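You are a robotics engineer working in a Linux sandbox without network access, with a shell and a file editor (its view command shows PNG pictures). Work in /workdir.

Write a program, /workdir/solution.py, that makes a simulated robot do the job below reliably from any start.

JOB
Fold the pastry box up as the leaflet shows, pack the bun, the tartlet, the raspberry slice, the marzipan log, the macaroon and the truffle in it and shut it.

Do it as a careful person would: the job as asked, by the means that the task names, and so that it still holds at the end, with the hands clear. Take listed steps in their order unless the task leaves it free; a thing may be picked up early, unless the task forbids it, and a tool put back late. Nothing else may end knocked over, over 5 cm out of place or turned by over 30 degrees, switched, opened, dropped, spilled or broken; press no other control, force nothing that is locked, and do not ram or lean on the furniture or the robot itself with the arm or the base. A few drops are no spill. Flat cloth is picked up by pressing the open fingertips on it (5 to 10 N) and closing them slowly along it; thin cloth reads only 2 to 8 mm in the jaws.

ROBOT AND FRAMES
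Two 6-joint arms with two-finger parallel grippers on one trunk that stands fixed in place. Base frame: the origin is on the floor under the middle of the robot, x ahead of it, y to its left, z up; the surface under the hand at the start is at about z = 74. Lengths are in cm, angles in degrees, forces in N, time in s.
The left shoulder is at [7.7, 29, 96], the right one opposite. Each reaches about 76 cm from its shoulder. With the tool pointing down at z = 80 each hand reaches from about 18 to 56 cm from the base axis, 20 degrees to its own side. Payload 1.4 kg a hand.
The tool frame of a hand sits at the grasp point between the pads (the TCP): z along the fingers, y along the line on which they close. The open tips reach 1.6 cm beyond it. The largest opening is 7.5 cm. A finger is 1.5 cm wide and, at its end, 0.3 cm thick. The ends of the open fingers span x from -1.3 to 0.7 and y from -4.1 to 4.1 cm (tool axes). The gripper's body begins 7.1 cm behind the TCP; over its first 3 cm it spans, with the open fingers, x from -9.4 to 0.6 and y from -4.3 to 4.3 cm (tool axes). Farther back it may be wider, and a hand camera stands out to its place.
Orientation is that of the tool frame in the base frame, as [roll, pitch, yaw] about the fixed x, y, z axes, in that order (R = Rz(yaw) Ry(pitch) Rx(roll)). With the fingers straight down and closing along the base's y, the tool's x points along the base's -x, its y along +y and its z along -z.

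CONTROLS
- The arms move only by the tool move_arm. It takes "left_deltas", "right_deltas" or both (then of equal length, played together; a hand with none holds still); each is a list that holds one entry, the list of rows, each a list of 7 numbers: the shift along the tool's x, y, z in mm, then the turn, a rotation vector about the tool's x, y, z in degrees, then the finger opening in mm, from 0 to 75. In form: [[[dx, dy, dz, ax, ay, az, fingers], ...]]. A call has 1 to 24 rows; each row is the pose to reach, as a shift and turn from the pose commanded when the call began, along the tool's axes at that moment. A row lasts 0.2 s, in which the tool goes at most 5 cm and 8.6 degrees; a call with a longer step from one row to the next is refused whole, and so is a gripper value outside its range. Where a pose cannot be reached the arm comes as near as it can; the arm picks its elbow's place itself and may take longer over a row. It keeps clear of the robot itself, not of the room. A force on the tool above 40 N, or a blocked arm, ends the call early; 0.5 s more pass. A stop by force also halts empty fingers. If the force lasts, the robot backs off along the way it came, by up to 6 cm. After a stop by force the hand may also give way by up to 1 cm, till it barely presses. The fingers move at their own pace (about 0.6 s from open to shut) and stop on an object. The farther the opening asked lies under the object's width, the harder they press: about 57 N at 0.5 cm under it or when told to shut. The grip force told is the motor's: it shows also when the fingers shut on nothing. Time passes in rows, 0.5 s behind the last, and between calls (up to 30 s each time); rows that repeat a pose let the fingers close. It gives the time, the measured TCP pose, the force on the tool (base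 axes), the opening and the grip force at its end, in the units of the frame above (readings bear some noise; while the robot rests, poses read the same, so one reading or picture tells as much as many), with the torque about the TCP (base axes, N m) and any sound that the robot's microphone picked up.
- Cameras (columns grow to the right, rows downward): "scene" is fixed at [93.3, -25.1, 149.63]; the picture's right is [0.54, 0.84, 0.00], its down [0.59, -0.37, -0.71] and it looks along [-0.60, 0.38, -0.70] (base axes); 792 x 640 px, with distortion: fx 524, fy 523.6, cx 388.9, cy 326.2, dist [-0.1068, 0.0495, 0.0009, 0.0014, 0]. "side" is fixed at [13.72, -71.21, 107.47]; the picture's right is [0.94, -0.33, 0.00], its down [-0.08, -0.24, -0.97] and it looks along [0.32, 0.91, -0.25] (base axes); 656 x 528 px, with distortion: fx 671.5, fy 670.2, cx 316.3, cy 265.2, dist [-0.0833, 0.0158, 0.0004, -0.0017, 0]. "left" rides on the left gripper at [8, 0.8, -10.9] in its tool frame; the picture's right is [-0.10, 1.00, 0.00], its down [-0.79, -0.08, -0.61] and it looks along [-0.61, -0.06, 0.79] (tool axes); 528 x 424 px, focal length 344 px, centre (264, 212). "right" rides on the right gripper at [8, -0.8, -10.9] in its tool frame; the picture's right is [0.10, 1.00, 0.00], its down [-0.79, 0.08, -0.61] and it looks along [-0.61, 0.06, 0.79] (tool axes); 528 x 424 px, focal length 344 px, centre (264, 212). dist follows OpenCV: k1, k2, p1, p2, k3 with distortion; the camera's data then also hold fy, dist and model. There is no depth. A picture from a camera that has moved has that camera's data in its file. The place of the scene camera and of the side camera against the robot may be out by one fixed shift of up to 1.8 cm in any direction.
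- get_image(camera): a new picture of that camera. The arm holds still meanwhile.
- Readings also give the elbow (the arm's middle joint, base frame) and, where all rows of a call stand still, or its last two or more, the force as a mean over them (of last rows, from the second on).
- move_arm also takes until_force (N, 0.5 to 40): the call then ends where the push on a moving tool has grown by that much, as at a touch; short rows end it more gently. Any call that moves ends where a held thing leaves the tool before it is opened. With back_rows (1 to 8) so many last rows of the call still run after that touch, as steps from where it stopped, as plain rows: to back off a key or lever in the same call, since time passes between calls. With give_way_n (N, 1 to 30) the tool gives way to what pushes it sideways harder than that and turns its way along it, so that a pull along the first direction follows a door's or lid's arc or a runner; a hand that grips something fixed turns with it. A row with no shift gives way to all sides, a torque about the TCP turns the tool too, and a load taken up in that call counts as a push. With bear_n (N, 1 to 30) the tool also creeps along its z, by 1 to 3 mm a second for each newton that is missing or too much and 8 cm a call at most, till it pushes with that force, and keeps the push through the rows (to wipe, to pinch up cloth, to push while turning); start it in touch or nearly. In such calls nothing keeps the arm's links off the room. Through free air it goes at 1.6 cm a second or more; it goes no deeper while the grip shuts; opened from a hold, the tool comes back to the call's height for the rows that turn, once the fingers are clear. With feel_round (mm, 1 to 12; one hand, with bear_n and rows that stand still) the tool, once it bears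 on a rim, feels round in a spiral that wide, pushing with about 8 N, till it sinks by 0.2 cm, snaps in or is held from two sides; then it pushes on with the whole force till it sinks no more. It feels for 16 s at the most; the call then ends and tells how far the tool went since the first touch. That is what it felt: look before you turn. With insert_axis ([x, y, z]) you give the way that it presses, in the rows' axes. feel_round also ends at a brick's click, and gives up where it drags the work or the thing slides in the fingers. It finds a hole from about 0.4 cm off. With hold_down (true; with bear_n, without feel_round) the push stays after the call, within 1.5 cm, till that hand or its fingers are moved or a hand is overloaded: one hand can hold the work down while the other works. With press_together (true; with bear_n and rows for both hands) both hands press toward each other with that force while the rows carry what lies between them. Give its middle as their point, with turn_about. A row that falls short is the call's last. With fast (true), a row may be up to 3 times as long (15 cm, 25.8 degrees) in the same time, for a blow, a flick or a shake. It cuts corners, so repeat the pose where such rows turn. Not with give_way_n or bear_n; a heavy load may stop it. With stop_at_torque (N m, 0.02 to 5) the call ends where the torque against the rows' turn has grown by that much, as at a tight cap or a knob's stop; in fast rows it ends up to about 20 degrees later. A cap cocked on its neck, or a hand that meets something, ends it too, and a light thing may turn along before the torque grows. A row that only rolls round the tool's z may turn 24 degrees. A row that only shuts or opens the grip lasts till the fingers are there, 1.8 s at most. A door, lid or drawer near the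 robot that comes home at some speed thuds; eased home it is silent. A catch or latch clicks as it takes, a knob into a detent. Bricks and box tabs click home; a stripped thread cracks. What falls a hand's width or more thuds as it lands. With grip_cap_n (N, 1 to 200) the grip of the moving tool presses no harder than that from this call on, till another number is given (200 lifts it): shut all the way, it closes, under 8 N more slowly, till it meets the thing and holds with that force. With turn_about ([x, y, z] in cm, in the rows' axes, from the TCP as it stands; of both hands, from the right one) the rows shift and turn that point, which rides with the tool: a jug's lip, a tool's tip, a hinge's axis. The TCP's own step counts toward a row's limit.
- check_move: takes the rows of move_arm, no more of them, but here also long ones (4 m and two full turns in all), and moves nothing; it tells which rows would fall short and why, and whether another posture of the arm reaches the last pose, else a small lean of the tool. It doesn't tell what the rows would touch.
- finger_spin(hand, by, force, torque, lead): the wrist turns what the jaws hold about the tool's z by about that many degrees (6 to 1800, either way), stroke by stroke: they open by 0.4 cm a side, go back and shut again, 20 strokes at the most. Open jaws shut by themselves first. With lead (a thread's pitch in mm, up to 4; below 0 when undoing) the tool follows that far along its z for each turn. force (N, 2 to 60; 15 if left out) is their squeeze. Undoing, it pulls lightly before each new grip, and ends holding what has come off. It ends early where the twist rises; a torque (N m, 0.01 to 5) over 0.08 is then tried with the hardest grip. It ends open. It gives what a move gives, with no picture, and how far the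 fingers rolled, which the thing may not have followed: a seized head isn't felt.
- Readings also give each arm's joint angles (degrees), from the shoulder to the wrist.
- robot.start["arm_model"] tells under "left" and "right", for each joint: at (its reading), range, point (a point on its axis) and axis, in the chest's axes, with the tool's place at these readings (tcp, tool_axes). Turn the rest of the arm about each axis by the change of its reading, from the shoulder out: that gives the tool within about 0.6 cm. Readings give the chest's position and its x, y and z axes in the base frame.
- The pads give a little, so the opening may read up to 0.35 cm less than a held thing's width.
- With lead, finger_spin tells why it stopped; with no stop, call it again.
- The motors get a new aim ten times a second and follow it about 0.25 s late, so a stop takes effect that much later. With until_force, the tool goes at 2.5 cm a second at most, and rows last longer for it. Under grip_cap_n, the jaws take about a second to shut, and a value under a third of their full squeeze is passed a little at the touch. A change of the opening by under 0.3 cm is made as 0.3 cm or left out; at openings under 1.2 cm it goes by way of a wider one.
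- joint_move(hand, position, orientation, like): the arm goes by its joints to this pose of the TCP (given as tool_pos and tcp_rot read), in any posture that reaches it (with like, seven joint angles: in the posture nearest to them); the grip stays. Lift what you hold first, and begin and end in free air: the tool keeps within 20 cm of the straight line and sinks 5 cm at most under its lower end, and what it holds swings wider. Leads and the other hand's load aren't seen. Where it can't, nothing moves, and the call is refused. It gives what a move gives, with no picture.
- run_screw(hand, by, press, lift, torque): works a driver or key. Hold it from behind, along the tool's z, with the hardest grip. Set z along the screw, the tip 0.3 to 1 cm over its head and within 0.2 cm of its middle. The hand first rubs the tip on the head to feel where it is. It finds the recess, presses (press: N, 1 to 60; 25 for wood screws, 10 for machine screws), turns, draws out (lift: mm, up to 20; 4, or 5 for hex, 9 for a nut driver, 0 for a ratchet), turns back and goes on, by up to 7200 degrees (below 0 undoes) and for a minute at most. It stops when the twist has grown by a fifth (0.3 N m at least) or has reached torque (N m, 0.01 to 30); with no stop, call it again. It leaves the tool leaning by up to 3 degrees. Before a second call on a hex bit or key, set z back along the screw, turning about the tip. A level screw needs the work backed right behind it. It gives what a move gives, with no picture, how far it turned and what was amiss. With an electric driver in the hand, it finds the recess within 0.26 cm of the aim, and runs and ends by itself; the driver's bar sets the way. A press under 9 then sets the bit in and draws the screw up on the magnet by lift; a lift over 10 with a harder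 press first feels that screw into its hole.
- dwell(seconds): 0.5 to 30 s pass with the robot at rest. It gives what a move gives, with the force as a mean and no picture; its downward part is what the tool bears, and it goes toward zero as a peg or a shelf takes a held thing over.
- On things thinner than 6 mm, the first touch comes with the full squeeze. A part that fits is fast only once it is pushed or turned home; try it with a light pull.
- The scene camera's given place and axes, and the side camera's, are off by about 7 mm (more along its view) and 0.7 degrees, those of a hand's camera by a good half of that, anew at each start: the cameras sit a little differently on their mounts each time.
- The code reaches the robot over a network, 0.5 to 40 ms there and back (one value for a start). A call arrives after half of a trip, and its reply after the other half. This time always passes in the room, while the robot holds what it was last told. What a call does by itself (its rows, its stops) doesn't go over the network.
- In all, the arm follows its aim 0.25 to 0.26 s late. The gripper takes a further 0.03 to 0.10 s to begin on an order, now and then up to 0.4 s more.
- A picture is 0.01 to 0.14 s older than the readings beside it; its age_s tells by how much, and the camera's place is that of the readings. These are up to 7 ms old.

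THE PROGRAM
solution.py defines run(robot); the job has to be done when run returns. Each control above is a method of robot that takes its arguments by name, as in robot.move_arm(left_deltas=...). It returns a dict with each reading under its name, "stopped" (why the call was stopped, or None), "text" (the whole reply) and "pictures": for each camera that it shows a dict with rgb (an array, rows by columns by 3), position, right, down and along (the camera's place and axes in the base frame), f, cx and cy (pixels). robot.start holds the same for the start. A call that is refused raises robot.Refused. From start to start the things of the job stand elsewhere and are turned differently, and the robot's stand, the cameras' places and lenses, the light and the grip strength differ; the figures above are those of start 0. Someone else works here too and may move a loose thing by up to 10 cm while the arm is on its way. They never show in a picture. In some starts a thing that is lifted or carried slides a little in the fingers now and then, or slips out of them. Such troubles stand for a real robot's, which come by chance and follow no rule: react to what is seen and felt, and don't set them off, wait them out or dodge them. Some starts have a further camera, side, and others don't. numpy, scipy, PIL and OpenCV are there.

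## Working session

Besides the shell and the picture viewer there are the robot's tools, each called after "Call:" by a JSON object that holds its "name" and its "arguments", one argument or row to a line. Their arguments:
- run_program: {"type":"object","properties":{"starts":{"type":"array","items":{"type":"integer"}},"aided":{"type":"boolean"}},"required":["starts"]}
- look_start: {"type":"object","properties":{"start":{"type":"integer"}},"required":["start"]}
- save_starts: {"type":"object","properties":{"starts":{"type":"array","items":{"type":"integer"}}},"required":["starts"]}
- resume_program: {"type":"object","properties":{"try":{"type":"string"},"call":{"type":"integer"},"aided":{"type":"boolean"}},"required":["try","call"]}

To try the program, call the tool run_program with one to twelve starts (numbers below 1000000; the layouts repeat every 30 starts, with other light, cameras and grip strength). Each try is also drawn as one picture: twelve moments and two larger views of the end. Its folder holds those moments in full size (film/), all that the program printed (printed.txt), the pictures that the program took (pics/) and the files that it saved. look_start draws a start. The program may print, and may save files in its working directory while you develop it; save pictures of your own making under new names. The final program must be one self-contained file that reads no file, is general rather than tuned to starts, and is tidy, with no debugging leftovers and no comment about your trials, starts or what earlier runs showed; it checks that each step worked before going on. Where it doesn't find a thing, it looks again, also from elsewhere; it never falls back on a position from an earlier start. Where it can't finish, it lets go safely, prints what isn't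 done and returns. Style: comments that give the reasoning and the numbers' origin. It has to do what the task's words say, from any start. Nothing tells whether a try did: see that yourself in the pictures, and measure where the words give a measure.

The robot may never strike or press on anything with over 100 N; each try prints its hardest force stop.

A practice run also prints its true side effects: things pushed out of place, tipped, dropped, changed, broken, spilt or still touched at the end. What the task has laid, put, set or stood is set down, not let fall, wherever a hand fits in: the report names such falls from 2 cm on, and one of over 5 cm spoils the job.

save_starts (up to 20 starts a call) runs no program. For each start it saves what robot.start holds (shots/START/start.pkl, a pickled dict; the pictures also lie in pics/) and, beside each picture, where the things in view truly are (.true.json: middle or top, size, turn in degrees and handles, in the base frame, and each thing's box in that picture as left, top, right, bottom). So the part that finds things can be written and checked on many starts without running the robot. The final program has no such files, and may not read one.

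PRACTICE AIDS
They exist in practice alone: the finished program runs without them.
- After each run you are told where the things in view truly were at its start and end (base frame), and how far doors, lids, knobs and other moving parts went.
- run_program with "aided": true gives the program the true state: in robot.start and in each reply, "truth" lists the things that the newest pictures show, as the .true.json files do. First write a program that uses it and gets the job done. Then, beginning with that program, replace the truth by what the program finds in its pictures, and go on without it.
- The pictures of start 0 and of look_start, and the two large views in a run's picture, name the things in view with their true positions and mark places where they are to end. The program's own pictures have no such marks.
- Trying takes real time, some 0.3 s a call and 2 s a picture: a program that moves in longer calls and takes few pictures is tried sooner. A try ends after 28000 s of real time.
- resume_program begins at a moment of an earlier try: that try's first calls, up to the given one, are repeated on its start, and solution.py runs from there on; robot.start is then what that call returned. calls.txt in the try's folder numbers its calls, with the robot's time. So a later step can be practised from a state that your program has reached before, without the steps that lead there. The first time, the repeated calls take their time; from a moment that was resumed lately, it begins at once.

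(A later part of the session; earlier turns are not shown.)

```bash
cd /workdir; cat src/55_fold.py
```

```text
# ----------------------------------------------------------------------------------------- folding

# All poses from here on are in the box's frame.  A crease that is held for some seconds keeps about
# 0.62 of its angle beyond the first 6 degrees, so each fold goes far past its aim.
FREE_GRIP = 200                  # the cap that lifts the cap
FLIPS = (1, -1)                  # the two ways round in which a hand can close across a line
SKEWS = (0, 12, 22, 30)          # leaning about the closing line adds to the reach


def rest_after(angle):
    return 0.62 * (angle - 6)


def sink(press):
    """How far below the surface the tips read under a press: the pads and the links give."""
    return 0.2 + 0.022 * press


class Hinge(namedtuple("Hinge", "point out flip skew", defaults=(0,))):
    """Poses about a crease.  The flat flap lies along `out` from `point`; the hand closes across the
    crease, with its outer finger on the flap's side."""

    def step(self, u, z, roll, opening, anchor=0.0, press=0.0, share=None):
        """The hand rolled so that its outer finger rises.  The point that lies u outward of the crease
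        and z above it is the inner tip (anchor -1), the outer one (1) or between; `share` says the same
        of where the hand presses down."""
        out = np.array(self.out, float)
        R = turn(np.cross(out, UP), roll) @ pointing_down(self.flip * out)
        half = self.flip * R[:, 1] * opening / 2
        tip = self.point + u * out + z * UP - anchor * half - 0.65 * sin(self.skew) * R[:, 2]
        at = tip + (anchor if share is None else share) * half * (1 + 0.4 / max(opening, 2))
        return Step(tip, R @ turn(Y, -self.skew), opening, -press * UP, at)

    def gripping(self, angle, opening, depth=1.3, press=0.0):
        """The hand lined up with the flap at this angle, its tips `depth` from the crease."""
        return self.step(depth * cos(angle), depth * sin(angle), angle - 90, opening, press=press)._replace(at=np.array(self.point))


def hovering(step):
    return step._replace(tip=np.r_[step.tip[:2], max(step.tip[2], 7.5 + abs(step.R[2, 1]) * step.opening / 2)], force=None)


# Flaps that lie on the table: where the hand works on the crease, the way out, and the flap's length.
FLAPS = {
    "left side": ((-9.15, 0, 0), (-1, 0, 0), 4.8), "right side": ((9.15, 0, 0), (1, 0, 0), 4.8),
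    "left lid wing": ((-8.67, 22, 0), (-1, 0, 0), 3.96), "right lid wing": ((8.67, 22, 0), (1, 0, 0), 3.96),
    "lid flap": ((0, 28.3, 0), (0, 1, 0), 3.97), "wall top": ((0, -12.96, 0), (0, -1, 0), 5.37),
}


def hinges(name):
    """At the wall top the fingers' plates have to pass between the ears, so they are set in the middle."""
    point, out, _ = FLAPS[name]
    return [Hinge(tuple(point + (2.7 * flip * X if name == "wall top" else 0 * X)), out, flip) for flip in FLIPS]


def pinch_step(hinge, inside, roll, opening, press=22, share=-1.0, inward=5):
    """The inner tip presses on the card, `inside` the crease.  Its friction and the arm's inward push
    bear the squeeze."""
    step = hinge.step(-inside, HALF_CARD - sink(press) + 0.3 * sin(max(roll, 0)), roll, opening, -1, press, share)
    return step._replace(force=step.force - inward * np.array(hinge.out))


def pinch_poses(hinge, length):
    landing = pinch_step(hinge, 6.8 - length, 0, 7.5)
    return [hovering(landing), landing, pinch_step(hinge, 1.5, 26, length + 1.5)]


def pinch_up(job, hinge, length, angle, top=28, slack=0.7):
    """Lifts a flap off the table.  The inner tip holds the blank down inside the crease, the outer one
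    squeezes on the flap's edge, and the hand rolls about the inner one.  The squeeze is too light to
    buckle the card."""
    arm, level = job.left, -2.3                           # the inner tip stands on card, the outer on the table
    reach, shut = length * cos(angle), length - slack
    inside = min(6.8 - reach, 2.4)
    wide, snug = inside + reach + 0.7, inside + reach + 0.1
    job.approach(arm, hinge.step(-inside, max(1.2, length * sin(angle) + 0.6), level, wide, -1))
    # The fingers close under a light press only: under the full one they judder and jam.
    job.act(arm, [hinge.step(-inside, 0, level, wide, -1), pinch_step(hinge, inside, -3, wide, 7, -0.3, 0)], 0.2)
    job.act(arm, [pinch_step(hinge, inside, -3, snug, 7, -0.3, 0)] * 2 + [pinch_step(hinge, inside, -3, snug, share=-0.7, inward=0)], 0.25)
    job.act(arm, [pinch_step(hinge, inside, -3, snug, share=-0.7)._replace(opening=shut)] * 4, 0.3, grip_cap_n=11)
    for roll in np.linspace(0, top, 4)[1:]:
        inside = max(arm.opening - length + 0.1, 0)
        steps = [pinch_step(hinge, inside, roll, arm.opening, press, inward=press - 17) for press in range(22, 15, -1)]
        steps = [step for step in steps if job.fits(arm, step, 2) and arm.strain(job.box.step(step)) < 0.9]
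        if not steps:
            break
        job.act(arm, [steps[0]._replace(opening=shut)], 0.15, grip_cap_n=11)
        job.wait(5 if roll == top else 1.5)
    # The press goes first: opening under it would wedge the inner tip into the table.
    job.act(arm, [hinge.step(-inside, 0.1, roll, arm.opening, -1)._replace(opening=shut)], 0.4)
    job.act(arm, [hinge.step(-inside, 0.8, roll, min(arm.opening + 1.5, 7.5), -1), hinge.step(-inside, 2.5, 10, 7.5, -1), hinge.step(-inside, 7, 0, 7.5, -1)],
            grip_cap_n=FREE_GRIP)


def overfold_poses(hinge, length, top):
    return [hinge.step(length + 1.5, 2, -12, 5, 1), hinge.gripping(78, 0), hinge.gripping(top, 0, press=6), hinge.gripping(90, 4, 8)]


def overfold(job, hinge, length, angle, top, least=1.2):
    """Takes a raised flap by its faces, the tips `least` from the crease, and folds it to `top`.
    Pressing down at the crease keeps the rest of the box from tipping up."""
    arm = job.left
    lean = next((a for a in np.arange(np.clip(70 - angle, 0, 25), 0, -2) if job.fits(arm, hinge.step(length + 1, 3, -a, 5, 1))), 0)
    # The outer tip goes as far under the flap as it can without touching the table, where it would jam.
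    u, z = length * cos(angle), length * sin(angle)
    overlap = min(z / cos(lean) - 0.25, length - least)
    u, z = u - overlap * sin(lean), z - overlap * cos(lean) - 0.2
    opening = min(overlap * np.tan(np.radians(abs(90 - lean - angle))) + 2.6, 7)
    outside = lambda gap, back: hinge.step(u + gap + back * sin(lean), z + back * cos(lean), -lean, opening, 1)
    job.approach(arm, outside(0.9, overlap + 1))
    job.act(arm, [outside(0.9, 0.3), outside(0, 0)], 0.3)
    # The shutting fingers draw the flap into line with them, and the blank slides to suit.
    job.box.place[:2] += (job.box.R @ hinge.out)[:2] * (u - z * np.tan(np.radians(lean)) - opening / 2 / cos(lean))
    depth = length - overlap
    job.act(arm, [hinge.gripping(90 - lean, 0, (z + opening / 2 * sin(lean)) / cos(lean))] * 2 + [hinge.gripping(90 - lean, 0, depth)] * 3)
    if arm.opening < 0.08:                                # card reads 0.2
        raise Trouble("the fingers missed a flap")
    hold = 8
    if overlap < 2:
        top, hold = min(top, 105), 3                      # too little in hand for the full fold
    top = next((a for a in range(top, 70, -1) if job.fits(arm, hinge.gripping(a, 0, depth), 1)), 70)
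    job.act(arm, [hinge.gripping(a, 0, depth, press=6) for a in np.linspace(90 - lean, top, 6)], 0.5)
    job.wait(hold)
    loose = max(rest_after(top) + 10, 90 - lean)
    job.act(arm, [hinge.gripping(a, 0, depth, press=3) for a in np.linspace(top, loose, 4)]
            + [hinge.gripping(loose, 4, depth)] * 2 + [hinge.gripping(loose, 4, length + 1.5), hinge.gripping(90, 4, 8)])


def flatten_step(hinge, length, angle, z, press=0.0, wider=0.0):
    """The hand astride a flap, the inner tip standing a flap's length inside the crease and the outer
    pad on the flap's back."""
    inside, roll = length + 0.1, np.clip(angle - 80, 3, 28)
    if angle > 90 + roll:
        opening = (HALF_CARD * (1 + cos(angle)) + inside * sin(angle)) / sin(angle - roll)
    else:
        opening = inside * cos(roll) + length * cos(angle - roll) + HALF_CARD
    return hinge.step(-inside - press * roll / 860, z, roll, min(opening + wider, 7.5), -1, press)


def flatten_poses(hinge, length):
    return [flatten_step(hinge, length, 75, 7, 0, 1.2), flatten_step(hinge, length, 160, 0, 16)]


def flatten(job, hinge, length, angle, top=160):
    """Squeezes a standing flap down further than a hand that holds it could lean.  It gets within about
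    8 degrees of `top`."""
    at, low = lambda *a: flatten_step(hinge, length, *a), HALF_CARD - sink(16) + 0.1
    job.approach(job.left, at(angle, 6, 0, 1.2))
    job.act(job.left, [at(angle, 1, 0, 1.2), at(angle, 0.2, 0, 1.2), at(angle, low, 16, 1.2), at(angle, low, 16, 0.6)], 0.3)
    job.act(job.left, [at(a, low, 16) for a in np.repeat(np.linspace(angle, top, 12), 2)], 0.3)
    job.wait(8)
    job.act(job.left, [at(top, 0.2)] * 2 + [at(a, 0.5) for a in np.linspace(top, 90, 5)] + [at(90, 1, 0, 1), at(90, 7, 0, 1)], 0.5)


def holding(flip, skew, y, roll, press):
    """Shut fingertips that press the box on the table, or hover 2 cm over that spot.  The fingers'
    plates are set in the middle of the box, where they pass between the ears."""
    return Hinge((flip * (2.7 - 0.115 * skew), y, 0), (0, -1, 0), flip, skew).step(0, HALF_CARD - sink(press) if press else 2, roll, 0, 0, press)


def hold_need(arm, *spot):
    return Need(arm, {(flip, skew, *spot): [hovering(holding(flip, skew, *spot, 0)), holding(flip, skew, *spot, 17)]
                      for skew in SKEWS for flip in FLIPS})


def hold_down(job, arm, way):
    job.approach(arm, holding(*way, 0))
    press = next((press for press in range(17, 8, -1) if arm.strain(job.box.step(holding(*way, press))) < 0.8), 8)
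    job.act(arm, [holding(*way, 4), holding(*way, press)], 0.25)


def let_go(job, arm, way):
    job.act(arm, [holding(*way, 0), hovering(holding(*way, 0))], 0.4)


# The ears: the corner that each turns about, and how far it is folded.  The front ones are to lean
# on the front wall, and the back ones must not overhang the back wall's crease.
EARS = {"right back ear": (1, 1, 153), "left back ear": (-1, 1, 153), "left front ear": (-1, -1, 130), "right front ear": (1, -1, 130)}


def ear_step(name, flip, angle, opening, z=2.6):
    """The grip is far enough out for the fingers' plates to pass over the side wall."""
    sx, sy, _ = EARS[name]
    along = turn(UP, angle * sx * sy) @ (sy * Y)
    return Step(np.array([9.15 * sx, 7.82 * sy, z]) + along * (3.4 if flip > 0 else 4.8), pointing_down(flip * np.cross(UP, along)), opening)


def ear_need(arm, name):
    return Need(arm, {flip: [ear_step(name, flip, 0, 3, 7.5)] + [ear_step(name, flip, a, 0) for a in np.linspace(0, EARS[name][2] - 6, 6)]
                      for flip in FLIPS})


def fold_ear(job, name, flip):
    arm, angle, at = job.left, job.box.angles[name], lambda *a: ear_step(name, flip, *a)
    job.approach(arm, at(angle, 3.4, 6.5))
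    job.act(arm, [at(angle, 3.4)] + [at(angle, 0)] * 4, 0.5)
    if arm.opening < 0.08:
        raise Trouble(f"the fingers missed the {name}")
    top = next((a for a in range(EARS[name][2], 90, -2) if job.fits(arm, at(a, 0), 1)), 90)
    job.act(arm, [at(a, 0) for a in np.linspace(angle, top, 22)])
    job.wait(8)
    rest = job.box.angles[name] = rest_after(top)
    job.act(arm, [at(a, 0) for a in np.linspace(top, rest, 8)] + [at(rest, 2.5)] * 3 + [at(rest, 2.5, 8)])


# ---------------------------------------------------------------------------------- the front wall

# The wall top and the inner wall, creased beforehand, stand up from the front wall like a hook.  The
# left hand holds the base down.  The right one raises the wall against the ears with its outer
# finger, and closes the other over the hook to push it down inside, till its tabs click into the base.

def forward(angle):
    """The direction of a front panel that is folded this far from flat."""
    return np.array([0, -cos(angle), sin(angle)])


def hook_step(way, front, angle, opening, depth=2.6, force=0.0):
    step = Hinge(-8.15 * Y + 4.81 * forward(front), (0, -1, 0), *way).gripping(angle, opening, depth)
    return step._replace(force=force * forward(front + 90), at=step.tip)


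def scoop_step(way, y, z, lean, opening, inward=0.0, down=0.0):
    """The outer tip at (y, z)."""
    return Hinge((0, 0, 0), (0, -1, 0), *way).step(-y, z, -lean, opening, 1, 0, 0)._replace(force=inward * Y - down * UP)


def under_flap(crease, length, lean, opening, angle, push=0.0):
    """The outer tip 1.3 cm past a front panel's edge, whichever of the two touches first."""
    _, y, z = crease * Y + length * forward(angle) + HALF_CARD * forward(angle - 90) - 1.3 * forward(max(angle, 90 - lean))
    return y, max(z, 0.3), lean, opening, push * sin(angle), -push * cos(angle)


def under_hook(*args):
    return under_flap(-12.96, 5.37, 48, 2, *args)


def under_wall(*args):
    return under_flap(-8.15, 4.81, 40, 7.5, *args)


def scoop_need(arm):
    poses = lambda way: [scoop_step(way, -21, 6, 48, 2), scoop_step(way, -20.5, 0.2, 48, 2), scoop_step(way, *under_hook(98))]
    return Need(arm, {(flip, skew): poses((flip, skew)) for skew in SKEWS for flip in FLIPS})


def scoop_hook(job, way):
    """Slips a fingertip under the inner wall and pushes it up.  A push on its end bends the crease that
    is farther from there; a grip on its faces would bend the nearer one, which has to stay straight."""
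    arm, y, at = job.right, -12.96 - 5.37 * cos(job.hook()), lambda *a: scoop_step(way, *a)
    job.approach(arm, at(y - 2.5, 2.5, 48, 2))
    # The tip feels for the table and then keeps just off it: pushed along it, it would jam.
    job.act(arm, [at(y - 1.2, 0.3, 48, 2), at(y - 1.2, -0.15, 48, 2, 0, 3)], 0.15)
    z = (arm.pose()[0] - job.box.step(at(y, 0, 48, 2)).tip)[2].clip(-0.4, 0.2)
    job.act(arm, [at(y - 1.1, z + 0.4, 48, 2), at(y + 0.9, z + 0.4, 48, 2, 2)], 0.15)
    job.act(arm, [at(*under_hook(a, 4)) for a in np.linspace(max(job.hook(), 20), 98, 9)], 0.12)
    job.wait(5)
    job.act(arm, [at(*under_hook(a)) for a in (80, 60, 45)] + [at(-19, 4, 48, 2), at(-19.5, 7, 48, 2)], 0.4)


def on_wall(front, push):
    """The outer tip low on the wall, so that the inner one can come down far enough later."""
    _, y, z = -8.15 * Y + 2.2 * forward(front) + HALF_CARD * forward(front - 90)
    return y, z, np.interp(front, (50, 90), (46, 58)), 7.5, push * sin(front), -push * cos(front) / 2


def tucking(top, inner, inward, down):
    """The outer tip on the upright wall and the inner one 3.9 cm along the inner wall."""
    _, y, z = 0.68 * forward(90 + top) + 3.9 * forward(90 + top + inner) + HALF_CARD * forward(top + inner) + [0, 0.15, 4.81]
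    rise = max(z - 2.2, 0)
    return -8.3, z - rise, np.degrees(np.arctan2(rise, y)), np.hypot(rise, y), inward, down


def front_need(arm):
    def poses(way):
        return [hook_step(way, 0, 62, 4, 7), hook_step(way, 0, 62, 0), hook_step(way, 58, 90, 0), scoop_step(way, -14.5, 0.8, 40, 7.5),
                scoop_step(way, *on_wall(90, 0)), scoop_step(way, -8.3, 1, 0, 2.4), scoop_step(way, -9, 6.5, 10, 4)]
    return Need(arm, {(flip, skew): poses((flip, skew)) for skew in SKEWS for flip in FLIPS})


def lift_front(job, way, top=58):
    """Draws the front wall up by its hook, till it rests high enough for a fingertip to go under it."""
    arm, front, hook = job.right, job.box.angles["front wall"], job.hook()
    at = lambda *a, **k: hook_step(way, *a, **k)
    angle = min(front + hook, 90)
    job.approach(arm, at(front, angle, 4, 7))
    job.act(arm, [at(front, angle, 4)] + [at(front, angle, 0)] * 4)
    if arm.opening < 0.08:
        raise Trouble("the fingers missed the inner wall")
    job.act(arm, [at(a, min(a + hook, 90), 0, force=4) for a in np.linspace(front, top, 6)], 0.3)
    job.wait(5)
    rest = rest_after(top)
    job.act(arm, [at(rest, 90, 0)] + [at(rest, 90, 4)] * 2 + [at(rest, 85, 4, 7)])


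def raise_front(job, way):
    """Pushes the front wall upright once.  It springs back to about 52 degrees."""
    arm, front, at = job.right, job.box.angles["front wall"], lambda *a: scoop_step(way, *a)
    y, z = under_wall(front, 0)[:2]
    job.approach(arm, at(y - 3, z + 4, 40, 7.5))
    job.act(arm, [at(y - 2.2, z + 1, 40, 7.5), at(y - 1.7, z - 0.2, 40, 7.5)], 0.4)
    job.act(arm, [at(y, z - 0.1, 40, 7.5)], 0.2)
    job.act(arm, [at(*under_wall(a, 5)) for a in np.linspace(front, 90, 5)[1:]], 0.12)
    job.wait(4)
    job.act(arm, [at(*under_wall(a, 0)) for a in (80, 65, 50)] + [at(-13.5, 3.5, 40, 7.5), at(-14, 6, 40, 7.5)], 0.4)


def lock_front(job, way):
    arm, front, at = job.right, job.box.angles["front wall"], lambda *a: scoop_step(way, *a)
    y, z = on_wall(front, 0)[:2]
    job.approach(arm, at(y - 4, z + 3, 46, 7.5))
    job.act(arm, [at(y - 2, z, 46, 7.5)], 0.4)
    job.act(arm, [at(*on_wall(a, 8)) for a in np.linspace(front, 90, 3)], 0.2)
    # The hook drags the ears inward as it comes over them; easing off once lets them spring back.
    path = [on_wall(90, 8)] + [tucking(*stage) for stage in (
        (50, 0, 8, 0), (90, 0, 8, 5), (90, 15, 8, 9), (75, 0, 8, 4), (90, 0, 8, 5), (90, 20, 8, 9), (90, 40, 6, 11), (90, 55, 4, 11), (90, 67, 3, 11))]
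    for a, b in zip(path, path[1:]):
        job.act(arm, [at(*stage) for stage in np.linspace(a, b, 6)[1:]], 0.3)
    job.act(arm, [at(-8.3, 1, 0, 1, 0, 3)._replace(opening=0)] * 6)
    job.act(arm, [at(-9, 1.9, 0, 2.4)] * 3)
    job.act(arm, [at(-9.5, 1.9, 0, 6)] * 3 + [at(-9.5, 6.5, 10, 6)], 0.4)


# ----------------------------------------------------------------------- the back wall and the lid

def backward(angle):
    return np.array([0, cos(angle), sin(angle)])


def flap_step(flip, back, opening, depth=2.0):
    """A grip on the lid's flap, with the back wall and the lid raised as one by `back`."""
    return Hinge(8.15 * Y + 20.15 * backward(back), (0, 1, 0), flip).gripping(min(82 + back, 138), opening, depth)


def push_step(skew, angle, along, slope, gap=0.0):
    """Shut fingertips, pointing down at `slope`, `along` cm up the outside of the lid, which stands at
    `angle` to the table.  The back wall takes 0.82 of that angle until it is upright.  While the lid is
    flatter than the fingers' backs (20 degrees), its end rests on them."""
    off = HALF_CARD + 0.3 + gap + (15.35 - along) * np.tan(np.radians(max(slope + 20 - angle, 0)))
    z = unit(skew * X - backward(slope))
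    x = unit(-X + z * z[0])
    return Step(8.15 * Y + 4.8 * backward(min(0.82 * angle, 90)) + along * backward(angle) + off * backward(angle - 90),
                np.column_stack([x, np.cross(z, x), z]), 0)


def behind_lid(skew, angle):
    """The first poses of a push: over the lid's end, under it, and by its outside."""
    _, y, z = 8.15 * Y + 4.8 * backward(0.82 * angle) + 15.35 * backward(angle)
    near = push_step(skew, angle, 13, 40, 0.5)
    return [push_step(skew, angle, 13, 70)._replace(tip=np.array([0, y + 3.7, z + 7])),
            near._replace(tip=np.array([0, y + 2, max(near.tip[2], 4)])), near]


def raising_step(skew, angle):
    return push_step(skew, angle, np.interp(angle, (65, 90), (13, 12)), np.interp(angle, (40, 115), (40, 60)))


def shutting_step(skew, angle):
    return push_step(skew, angle, np.interp(angle, (55, 100), (12, 9)), np.interp(angle, (55, 160), (42, 60)))


def tucker_step(way, y, z):
    return Hinge((0, 0, 0), (0, -1, 0), *way).step(-y, z, -45, 0)


def lid_needs(job):
    """What the left hand needs to lift the lid by its flap and to push it, and the right one to hold the
    base and to guide the flap in."""
    pushes = lambda skew: behind_lid(skew, 18) + [raising_step(skew, 115)] + [shutting_step(skew, a) for a in (100, 160, 192)]
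    return [Need(job.left, {flip: [flap_step(flip, 0, 4, 6)] + [flap_step(flip, back, 0) for back in (0, 30, 60)] for flip in FLIPS}),
            Need(job.left, {skew: pushes(skew) for skew in (0.5, 0.4, 0.6, 0.3, 0.7)}),
            hold_need(job.right, -2.5, -22),
            Need(job.right, {(flip, skew): [tucker_step((flip, skew), *p) for p in ((-10, 4), (-6.4, 6.9))] for skew in SKEWS for flip in FLIPS})]


def lift_lid(job, flip):
    """Lifts the lid by its flap, till it rests high enough for the fingers to go under it."""
    arm, back, at = job.left, job.box.angles["back wall"], lambda *a: flap_step(flip, *a)
    job.approach(arm, at(back, 4, 6))
    job.act(arm, [at(back, 4)] + [at(back, 0)] * 4)
    if arm.opening < 0.08:
        raise Trouble("the fingers missed the lid's flap")
    top = next((a for a in range(65, 40, -1) if job.fits(arm, at(a, 0), 1)), 40)
    job.act(arm, [at(a, 0) for a in np.linspace(back, top, 12)], 0.5)
    job.wait(5)
    job.act(arm, [at(a, 0) for a in np.linspace(top, 37, 6)] + [at(37, 4)] * 2 + [at(37, 4, 7)])
    job.box.angles["back wall"] = 20


def get_behind_lid(job, skew):
    over, *under = behind_lid(skew, job.lid())
    job.approach(job.left, over)
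    job.act(job.left, under, 0.5)


def leave_lid(job, skew, angle):
    over, under, _ = behind_lid(skew, angle)
    job.act(job.left, [under._replace(tip=under.tip + Y), over._replace(tip=over.tip + Y)], 0.5)


def raise_back(job, skew):
    start = job.lid()
    get_behind_lid(job, skew)
    job.box.angles.update({"back wall": 43, "lid": 8})
    job.act(job.left, [raising_step(skew, a) for a in np.linspace(start, 115, 14)], 0.3)
    job.wait(6)
    job.act(job.left, [raising_step(skew, a) for a in np.linspace(115, 45, 8)], 0.5)
    leave_lid(job, skew, 45)


def shut_lid(job, skew, way):
    """The left hand pushes the lid over, which trails it by 5 degrees.  The right one stops the box from
    sliding, and then holds the flap in while its edge comes down past the front wall."""
    left, right = job.left, job.right
    pushing, tucker = lambda *angles: [shutting_step(skew, a) for a in angles], lambda *point: tucker_step(way, *point)
    job.approach(right, tucker(-10.5, 4.5))
    job.act(right, [tucker(-8.6, 3.8)], 0.15)
    start = job.lid()
    get_behind_lid(job, skew)
    job.box.angles.update({"back wall": 52, "lid": 52})   # where it springs back to if it isn't held
    job.act(left, pushing(*np.linspace(start, 156, 18)), 0.25)
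    for high in (164, 162, 160):
        job.act(left, pushing(high - 4, high), 0.15)
        rise = (164 - high) / 4                           # the flap's crease is 0.25 cm higher for each degree
        job.act(right, [tucker(-10.5, 4.5), tucker(-10, 8 + rise)], 0.3)
        job.act(right, [tucker(-6.1, 8 + rise)], 0.15)
        job.act(left, pushing(*np.linspace(high, 175, 8)), 0.3,
                along=[job.box.step(tucker(*point)) for point in np.linspace((-6.1, 8 + rise), (-6.4, 5.7), 8)])
        # A flap that stands on the wall holds the hand 1.2 cm up; pushing on would bend it out.
        if (left.pose()[0] - job.box.step(*pushing(175)).tip)[2] < 0.95:
            break
        job.act(left, pushing(168, 156), 0.15)
    else:
        job.act(right, [tucker(-14, 6)])
        job.act(left, pushing(*np.linspace(156, 100, 10)), 0.3)
        return job.act(left, [push_step(skew, 100, 9, 50, 4), push_step(skew, 100, 21, 50, 4)], 0.4)
    job.act(left, pushing(179), 0.15)
    job.act(right, [tucker(-9.5, 6.5)], 0.15)
    job.act(left, pushing(185, 192), 0.15)
    job.wait(8)
    job.act(left, pushing(185, 178), 0.15)
    job.act(right, [tucker(-14, 9)])
    job.act(left, [push_step(skew, 178, 9, 60, 5)], 0.15)
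```

```bash
cd /workdir; cat src/70_job.py; cat dev/wrap.py dev/xlib.py
```

```text
# ----------------------------------------------------------------------------------------- the job

def sweep(name, top=102):
    return [{name: angle} for angle in range(0, top, 3)]


SIDES = "left side", "right side"
LOCKED = {"front wall": 90, "wall top": 82, "inner wall": 98, **dict.fromkeys((*SIDES, "left front ear", "right front ear"), 90)}
FRONTS = [LOCKED] + [{"front wall": front, "wall top": top, "inner wall": inner} for front in range(0, 90, 5)
                     for top, inner in ((45, 0), (53, 0), (61, 0), (68, 2), (68, 10), (68, 20), (68, 30), (68, 40), (68, 50))]
SHUT = {"back wall": 88, "lid": 91}
LIDS = [SHUT] + [{"back wall": back, "lid": lid} for back in range(0, 80, 4) for lid in range(0, min(back + 9, 66), 4)]


class Job(Body):
    def __init__(self, robot):
        super().__init__(robot)
        self.box = self.mount = self.ground = None
        self.checked = False         # whether a look has just overruled a doubtful picture

    # ------------------------------------------------------------------------------------ moving

    def hook(self):
        return self.box.angles["wall top"] + self.box.angles["inner wall"]

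    def lid(self):
        return self.box.angles["back wall"] + self.box.angles["lid"]

    def height(self):
        """How high the hands travel."""
        return max(11, self.box.marks()[:, 2].max() + 5) if self.box else 11

    def fits(self, arm, step, spare=3):
        return arm.margin(*self.box.step(step)[:2]) > spare

    def act(self, arm, steps, pace=0.7, **options):
        self.move(arm, [self.box.step(step) for step in steps], pace, **options)

    def park(self, arm, aside=40):
        """Up and off to the arm's own side, out of the other's way."""
        out = turn(UP, aside if arm is self.left else -aside) @ X
        goal = Step(arm.foot + 24 * out, pointing_down(np.cross(UP, out)), 0)
        if np.linalg.norm(arm.pose()[0] - goal.tip) > 3:
            self.travel(arm, goal, self.height(), grip_cap_n=FREE_GRIP)

    def approach(self, arm, step):
        """To a pose near the box, with a last picture on the way: it tells whether the box is still
        there, and takes out what the calibration leaves in this posture."""
        self.travel(arm, self.box.step(hovering(step)), self.height(), grip_cap_n=FREE_GRIP)
        fit = fit_box([self.view(arm)], self.box, blurs=(5, 3.5, 2.5, 2, 1.5), roam=0.25)
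        if fit.support > 0.55 and np.linalg.norm((fit.box.place - self.box.place)[:2]) < 0.8:
            self.box = fit.box
        elif fit.count > 50 and not self.checked:
            before = self.box.place
            self.look()
            self.checked = np.linalg.norm((self.box.place - before)[:2]) < 1
            if not self.checked:
                raise Trouble("the box has been moved")
            return self.approach(arm, step)
        self.checked = False
        self.act(arm, [step], 0.6)
        self.settle(arm, self.box.step(step))

    def retreat(self):
        """Lets go of whatever the hands hold, and draws them back the way they point."""
        for arm in (self.right, self.left):
            for _ in range(3):
                tip, R = arm.pose()
                if tip[2] > TABLE + self.height() - 2:
                    break
                opening = min(arm.opening + 2, 7.5) if arm.opening > 0.08 else 0
                back = tip - 5 * R[:, 2]
                with suppress(Trouble):
                    self.move(arm, [Step(tip + 0.3 * UP, R, opening)] * 4 + [Step(back, R, opening), Step(back + 3 * UP, R, opening)],
                              0.4, grip_cap_n=FREE_GRIP)
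                    break

    def until(self, done, attempt, guesses, what, tries=6):
        """Makes attempts, with a look after each, until the pictures show that it is done."""
        for _ in range(tries):
            if done():
                return
            try:
                attempt()
            except Trouble:
                self.retreat()
            self.look(*guesses)
        if not done():
            raise GiveUp(what)

    # ----------------------------------------------------------------------------------- looking

    def view(self, arm=None):
        """A new picture from that hand's camera, or else from the scene camera."""
        camera = arm.side if arm else "scene"
        picture = self.robot.get_image(camera=camera)["pictures"][camera]
        return View(picture, arm, [a for a in (self.left, self.right) if a is not arm], self.mount)

    def survey(self, target, shunned=()):
        """Two pictures of the target from the left hand, as far apart as may be along both axes of the
        box, so that no edge moves along both lines of sight."""
        arm, marks, poses = self.left, self.box.point(self.box.marks()[::4]), []
        for azimuth, lean, distance in grid(np.arange(0, 360, 15), (-10, 0, 14), (33, 40)):
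            step = sighting(arm, target, azimuth, lean, distance)
            hand = hand_points(arm, step)
            if (arm.margin(step.tip, step.R) > 4 and np.linalg.norm(hand[:, None] - marks, axis=2).min() > 5
                    and self.ground.room_for(np.zeros((1, 3)), hand - TABLE * UP)[0] > 4
                    and all(np.linalg.norm(step.tip - view.tip) > 6 for view in shunned)):
                poses.append((step, unit(target - step.tip - step.R @ arm.camera_place) @ self.box.R * (33 / distance) ** 0.5))
        if not poses:
            return []
        ways = np.array([way for _, way in poses])
        apart = np.prod(abs(ways[:, None] - ways)[..., :2], -1)
        pair = [poses[k][0] for k in np.unravel_index(apart.argmax(), apart.shape)]
        views = []
        for step in sorted(pair, key=lambda step: abs(arm.joints_for(step.tip, step.R)[0] - arm.joints).max()):
            with suppress(Trouble):
                self.travel(arm, step, self.height(), grip_cap_n=FREE_GRIP)
            views.append(self.view(arm))
        return views

    def look(self, *guesses):
        """Finds the box's place, and for each list of guesses the angles of the creases that it names."""
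        creases = [name for group in guesses for name in group[-1]]
        spot = np.mean([crease_of(name)[0] for name in creases or ["base"]], 0) * 0.6 + 2 * UP
        with suppress(Trouble):
            self.park(self.right)
        views, box = [], self.box
        for attempt in range(4):
            views = views[-2:] + self.survey(box.point(spot), views)
            fit = make_out(views, box, guesses)
            self.last = fit
            if fit.support > 0.55 and fit.doubt[:2].max() < 0.3:
                self.box = fit.box
                return
            if fit.support > 0.5:
                box = Box(fit.box.place, box.angles)
            if attempt % 2 == 0 and fit.support <= 0.5:   # it may have been moved far: ask the scene camera
                with suppress(Trouble):
                    self.park(self.left)
                box = self.box = find_box([self.view()], box, 15, 60, 1.2, creases, play=(0.01, 0.01)).box
                views = []
        raise GiveUp("the box can't be made out")

    def calibrate(self, arm, doubt):
        """Each round reads the pictures anew from where the last one put the camera.  Tells whether they agree."""
        views, box, misfits = [], self.box.copy(), np.zeros(0)
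        for step in calibration_steps(arm, box):
            with suppress(Trouble):
                self.travel(arm, step, self.height())
            views.append(self.view(arm))
        for _ in range(3):
            sights = [(view, sight_of_box(view, box)) for view in views]
            sights = [(view, fit) for view, fit in sights if fit.support > 0.7 and fit.count > 60]
            if len(sights) < 3:
                break
            arm.calibration, box.place, misfits = solve_calibration(arm, sights, self.box.place, doubt)
            for view in views:
                view.eye, view.axes = arm.camera(view.joints)
        if (misfits < 2.5).sum() < max(6, len(misfits) - 1):
            arm.calibration = np.zeros(15)
            return False
        self.box = box
        return True

    def get_bearings(self):
        """Finds the blank, calibrates the left arm and the scene camera on it, and maps the table."""
        views = [View(self.robot.start["pictures"]["scene"], None, (self.left, self.right))]
        for aside in (40, 15, 30, 0):
            self.park(self.right, aside)
            views.append(self.view())
            first = find_box(views[-1:], Box((40, 17, 0)), 30, 180, 1.5, play=(0.01, 0.01))
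            self.box = first.box.copy()
            calibrated = first.support > 0.45 and self.calibrate(self.left, [1.5] * 3)
            self.park(self.left)
            self.park(self.right, -15)
            views.append(self.view())
            again = fit_box(views[-1:], first.box, play=(0.01, 0.01))
            if calibrated and again.support > 0.45 and np.linalg.norm((again.box.place - first.box.place)[:2]) < 1:
                break
        else:
            raise GiveUp("the blank can't be made out")
        fit = sight_of_box(views[-1], self.box)
        self.mount = fit.eye, fit.axes
        for view in views:
            view.eye, view.axes = self.mount
        self.ground = Ground(views, self.box)
        self.park(self.right)

    # ----------------------------------------------------------------------------------- sliding

    def make_room(self, *needs):
        """Slides the box to where it suits the needs, unless it does already.  Gives the way for each."""
        for moves_left in range(3, -1, -1):
            worth, ways = comfort(self.ground, self.box, self.box.place[None], needs)
            walls = [(hinge._replace(point=tuple(hinge.point + along * Y)), min(self.box.angles[name], 90)) for name in SIDES
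                     for hinge in hinges(name) for along in (0, -4, 4) if self.box.angles[name] > 45]
            if worth[0] > 0.55 or not walls or not moves_left:
                break
            grips = [hinge.gripping(angle, 0, 2.5) for hinge, angle in walls]
            best, grip, path = plan_slide(self.ground, self.box, self.left, grips, needs)
            if best < worth[0] + 0.25:
                break
            self.slide(*walls[grip], path)
        return [way[0] for way in ways]

    def slide(self, hinge, angle, path):
        """Takes the box by a side wall and slides it along the path."""
        arm, at = self.left, lambda opening, depth=2.5: hinge.gripping(angle, opening, depth)
        self.park(self.right)
        self.approach(arm, at(3, 6.5))
        self.act(arm, [at(3)] + [at(0)] * 4, 0.5)
        if arm.opening < 0.08:
            raise Trouble("the fingers missed the side wall")
        self.move(arm, [Box(place).step(at(0)) for place in path])
        self.box.place = path[-1]
        self.settle(arm, self.box.step(at(0)))
        self.act(arm, [at(3)] * 3 + [at(3, 8)])
        self.look()

    # ------------------------------------------------------------------------------- the folds

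    def flap_need(self, name, stage, top=134):
        """The poses for a flap that is still flat (stage 0), raised a little (1) or standing (2)."""
        length, top = FLAPS[name][2], 118 if "wing" in name or name == "wall top" else top
        poses = [lambda h: pinch_poses(h, length), lambda h: overfold_poses(h, length, top), lambda h: flatten_poses(h, length)]
        return Need(self.left, {hinge: sum((p(hinge) for p in poses[stage:3 if "wing" in name else 2]), []) for hinge in hinges(name)})

    def fold_flap(self, name, least):
        """Folds a flap till it rests at `least` or more."""
        length, angle = FLAPS[name][2], lambda: self.box.angles[name]

        def attempt():
            stage = 0 if angle() < 17 else 2 if angle() > 62 and "wing" in name else 1
            hinge, = self.make_room(self.flap_need(name, stage, min(least / 0.62 + 12, 134)))
            if stage == 0:
                pinch_up(self, hinge, length, angle())
            elif stage == 1:
                overfold(self, hinge, length, angle(), 141)
            else:
                flatten(self, hinge, length, angle())

        self.until(lambda: angle() >= least, attempt, [sweep(name)], f"the {name} isn't folded", 9)

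    def fold_sides(self):
        """The side that is easier where the blank lies comes first: it is the handle to slide it by."""
        ease = lambda name: comfort(self.ground, self.box, self.box.place[None], [self.flap_need(name, 0, 95)])[0][0]
        first, second = sorted(SIDES, key=ease, reverse=True)
        self.fold_flap(first, 50)
        for name in (second, first):
            self.fold_flap(name, 76)

    def calibrate_right(self):
        self.make_room(hold_need(self.right, -16.5, -45), *(ear_need(self.left, name) for name in EARS))
        for _ in range(3):
            self.park(self.left)
            if self.calibrate(self.right, [0.01] * 3):
                return
            self.look()
        raise GiveUp("the right hand can't make out the box")

    def fold_ears(self):
        unfolded = lambda: [name for name in EARS if self.box.angles[name] < (85 if "back" in name else 68)]

        def attempt():
            names = unfolded()
            hold, *flips = self.make_room(hold_need(self.right, -16.5, -45), *(ear_need(self.left, name) for name in names))
            self.park(self.left)
            hold_down(self, self.right, hold)
            for name, flip in zip(names, flips):
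                fold_ear(self, name, flip)
            let_go(self, self.right, hold)

        self.until(lambda: not unfolded(), attempt, [sweep(name, 112) for name in EARS], "the ears aren't folded in", 5)

    def crease_hook(self):
        def attempt():
            if self.hook() < 6:
                hinge, = self.make_room(self.flap_need("wall top", 0))
                pinch_up(self, hinge, 5.37, self.hook(), slack=0.1)       # the inner tip stays off the wall top
            elif self.hook() < 34:
                hold, way = self.make_room(hold_need(self.left, -11.5, 24), scoop_need(self.right))
                self.park(self.right)
                hold_down(self, self.left, hold)
                scoop_hook(self, way)
                self.park(self.right)
                let_go(self, self.left, hold)
            else:
                hinge, = self.make_room(self.flap_need("wall top", 1))
                overfold(self, hinge, 5.37, self.hook(), 118, least=2.2)

        self.until(lambda: self.hook() > 54, attempt, [sweep("wall top")], "the inner wall isn't creased", 10)

    def fold_front(self):
        angles = lambda: self.box.angles

        def attempt():
            hold, way = self.make_room(hold_need(self.left, 2, 28), front_need(self.right))
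            self.park(self.right)
            hold_down(self, self.left, hold)
            front = angles()["front wall"]
            (lift_front if front < 17 else raise_front if front < 40 else lock_front)(self, way)
            self.park(self.right)
            let_go(self, self.left, hold)

        self.until(lambda: angles()["front wall"] > 80 and self.hook() > 165, attempt, [FRONTS], "the front wall isn't locked", 9)
        self.box.angles.update(LOCKED)

    def fold_back(self):
        def attempt():
            flip, skew, hold, _ = self.make_room(*lid_needs(self))
            self.park(self.left)
            hold_down(self, self.right, hold)
            if self.lid() < 13:
                lift_lid(self, flip)
            else:
                raise_back(self, skew)
            let_go(self, self.right, hold)

        self.until(lambda: self.lid() > 40, attempt, [LIDS], "the back wall isn't folded")

    def shut(self):
        def attempt():
            _, skew, _, way = self.make_room(*lid_needs(self))
            self.park(self.left)
            shut_lid(self, skew, way)

        self.until(lambda: self.lid() > 172, attempt, [LIDS], "the box isn't shut", 5)



# ================= dev only =================
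import zlib, pickle, base64, time, traceback
np.set_printoptions(precision=2, suppress=True, linewidth=200)
_out=open('out.txt','w')
def say(*a):
    _out.write(' '.join(str(x) for x in a)+'\n'); _out.flush()
SHORT={'front wall':'F','wall top':'T','inner wall':'I','back wall':'B','lid':'L','lid flap':'LF','right side':'rS','left side':'lS','right front ear':'rFE','left front ear':'lFE','right back ear':'rBE','left back ear':'lBE','right lid wing':'rW','left lid wing':'lW'}
class Logged:
    def __init__(s,robot,n0=0):
        s.r=robot; s.start=robot.start; s.Refused=robot.Refused; s.n=n0; s.log=[]; s.T={}; s.shown={}; s.job=None; s.marks={}; s.offset=np.zeros(3); s.verbose=True; s.sides=['left']; s.see(robot.start)
    def see(s,rep):
        t=rep.get('truth') or []
        for x in (t if isinstance(t,list) else t['things']): s.T[x['name']]=x
    def __getattr__(s,name):
        def call(**k):
            rep=getattr(s.r,name)(**k); s.n+=1; s.see(rep); j=s.job
            st=None if j is None or getattr(j,'box',None) is None else dict(place=j.box.place.copy(),angles=dict(j.box.angles),cal=[j.left.calibration.copy(),j.right.calibration.copy()],arms=[{k:getattr(a,k) for k in('calibration','aim','aim_opening','sure')} for a in(j.left,j.right)])
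            s.log.append((s.n,name,k,dict(rep),st,dict(s.T)))
            if name=='move_arm': s.sides=[h for h in('left','right') if h+'_deltas' in k]
            if name not in('get_image','check_move'):
                odd=[l for l in rep['text'].split('\n') if l and not l.startswith(('t:','left_','right_','chest','left joints allow','right joints allow','stops so far'))]
                if odd: say('   NOTE',s.n,' | '.join(odd)[:170])
                if s.verbose and j is not None and getattr(j,'box',None) is not None:
                    pass
                    for h in getattr(s,'sides',['left']):
                        arm=getattr(j,h); arm.read(rep); s.line(arm,rep)
            return rep
        return call
    def box(s):
        t=s.T['pastry box']; b=Box(np.r_[t['centre'][:2],t['yaw']]+s.offset)
        for n in NAMES[1:]: b.angles[n]=s.T.get('pastry box '+n,{}).get('now',0.)
        return b
    def line(s,arm,rep):
        b=s.box() if 'pastry box' in s.T else s.job.box; tip,R=arm.pose(); p=(tip-b.origin)@b.R; ch=[]
        if 'pastry box' in s.T:
            for n in NAMES[1:]:
                if abs(b.angles[n]-s.shown.get(n,0))>.7: ch.append(f'{SHORT[n]}={b.angles[n]:.{int(n in("wall top","inner wall") and b.angles[n]>65)}f}'); s.shown[n]=b.angles[n]
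            t=s.T['pastry box']; pl=np.r_[b.place,t['tilt']]
            if np.abs(pl-s.shown.get('pl',0)).max()>.25: ch.append('@%.1f,%.1f,%.1f t%.0f'%tuple(pl)); s.shown['pl']=pl
        z=b.R.T@R[:,2]; f=b.R.T@np.array(rep.get(arm.side+'_mean force',arm.force))
        say(f"{s.n} {arm.side[0]} {p[0]:.1f},{p[1]:.1f},{p[2]:.2f} z{np.degrees(np.arcsin(z[0])):.0f},{np.degrees(np.arcsin(z[1])):.0f} o{arm.opening:.2f} g{arm.grip:.0f} f{f[0]:.0f},{f[1]:.0f},{f[2]:.0f}",*ch)
    def mark(s,name):
        j=s.job; say('== MARK',name,s.n)
        s.marks[name]=(s.n,pickle.dumps(dict(T=s.T,offset=s.offset,arms=[{k:getattr(a,k) for k in('calibration','aim','aim_opening','sure')} for a in(j.left,j.right)],box=(j.box.place,j.box.angles),extra=dict(mount=j.mount,ground=zlib.compress(pickle.dumps(j.ground.__dict__)),pastries=getattr(j,'pastries',None) and {k:tuple(v) for k,v in j.pastries.items()}))))
def run(robot):
    r=Logged(robot,RESUME[0] if RESUME else 0); job=(Job if 'Job' in globals() else Body)(r); r.job=job
    if RESUME:
        d=pickle.loads(base64.b64decode(RESUME[1])); r.T={**d['T'],**r.T}; r.offset=d.get('offset',np.zeros(3))
        for a,x in zip((job.left,job.right),d['arms']): a.__dict__.update(x)
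        job.box=Box(*d['box']); job.mount=d['extra']['mount']; job.ground=Ground.__new__(Ground); job.ground.__dict__.update(pickle.loads(zlib.decompress(d['extra']['ground'])))
        r.marks['resumed']=(RESUME[0],base64.b64decode(RESUME[1]))
    try: main(job)
    except GiveUp as e: say('!! GiveUp',e)
    except Exception: say('!!'+traceback.format_exc()[-900:])
    finally: say('END',r.n,r.log[-1][3].get('t') if r.log else 0); pickle.dump(r.log,open('log.pkl','wb')); pickle.dump(r.marks,open('marks.pkl','wb'))
# tracing of the real program
def _trace(owner,name,after=None,before=None):
    f=owner[name] if isinstance(owner,dict) else getattr(owner,name)
    def g(*a,**k):
        if before: before(*a,**k)
        try: out=f(*a,**k)
        except Trouble as e:
            if before: say('>> Trouble in',name,str(e)[:110])
            raise
        if after: after(out,*a,**k)
        return out
    if isinstance(owner,dict): owner[name]=g
    else: setattr(owner,name,g)
def _short(a): return ' '.join((f'H{x.point[0]:.0f},{x.point[1]:.0f}f{x.flip}' if isinstance(x,Hinge) else f'{x:.0f}' if isinstance(x,float) else x.side if isinstance(x,Arm) else str(x)) for x in a)
for _n in('pinch_up','overfold','flatten','fold_ear','hold_down','scoop_hook','lift_front','raise_front','lock_front','lift_lid','raise_back','shut_lid'):
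    _trace(globals(),_n,before=lambda job,*a,_n=_n,**k: say('>>',job.robot.n,_n,_short(a)))
def _looked(out,job,*g):
    r=job.robot; names=[n for x in g for n in x[-1]]; f=job.last
    if 'pastry box' not in r.T: return say('>>',r.n,'look',job.box.place,*[f'{SHORT[n]}={job.box.angles[n]:.0f}' for n in names],f's{f.support:.2f}')
    b=r.box(); e=job.box.place-b.place; e[2]=wrap(e[2])
    say('>>',r.n,'look @%.1f,%.1f,%.0f err %.1f,%.1f,%.1f'%(*job.box.place,*e),*[f'{SHORT[n]}={job.box.angles[n]:.0f}/{b.angles[n]:.0f}' for n in NAMES[1:] if n in names or abs(job.box.angles[n]-b.angles[n])>6],f's{f.support:.2f}')
    if 'wall top' in names and len(names)==1: b.angles['wall top']+=b.angles['inner wall']
    if TRUE_ANGLES: job.box.angles.update({n:b.angles[n] for n in names})
_trace(Job,'look',after=_looked)
_trace(Job,'slide',before=lambda job,h,a,path: say('>>',job.robot.n,'slide',_short([h]),path[-1].round(0),len(path)))
_trace(globals(),'plan_slide',after=lambda out,*a: say('>> plan %.2f'%out[0]))
_trace(globals(),'comfort',after=lambda out,g,b,p,n: len(p)==1 and out[0][0]<.55 and say('>> comfort %.2f'%out[0][0]))
_trace(Job,'calibrate',after=lambda out,job,arm,d: say('>>',job.robot.n,'cal',arm.side,out,arm.calibration[:9].round(1)))
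_trace(globals(),'solve_calibration',after=lambda out,arm,s,*a: say('>> mis',out[2].round(1)))
_trace(Job,'approach',before=lambda *a: None)
def _bear(out,job):
    r=job.robot
    if 'pastry box' in r.T: r.offset=job.box.place-r.box().place; r.offset[2]=wrap(r.offset[2])
    say('>> bearings',job.box.place,r.offset,'edge',job.ground.edge)
_trace(Job,'get_bearings',after=_bear)
TRUE_ANGLES=False
STAGES=dict(bearings=lambda j:j.get_bearings(),sides=lambda j:j.fold_sides(),rcal=lambda j:j.calibrate_right(),ears=lambda j:j.fold_ears(),hook=lambda j:j.crease_hook(),front=lambda j:j.fold_front(),
  wings=lambda j:[j.fold_flap(n,86) for n in('left lid wing','right lid wing')],flap=lambda j:j.fold_flap('lid flap',74),back=lambda j:j.fold_back(),shut=lambda j:j.shut())
def stages(job,a,b):
    k=list(STAGES)
    for n in k[k.index(a):k.index(b)+1]: STAGES[n](job); job.robot.mark(n)
```

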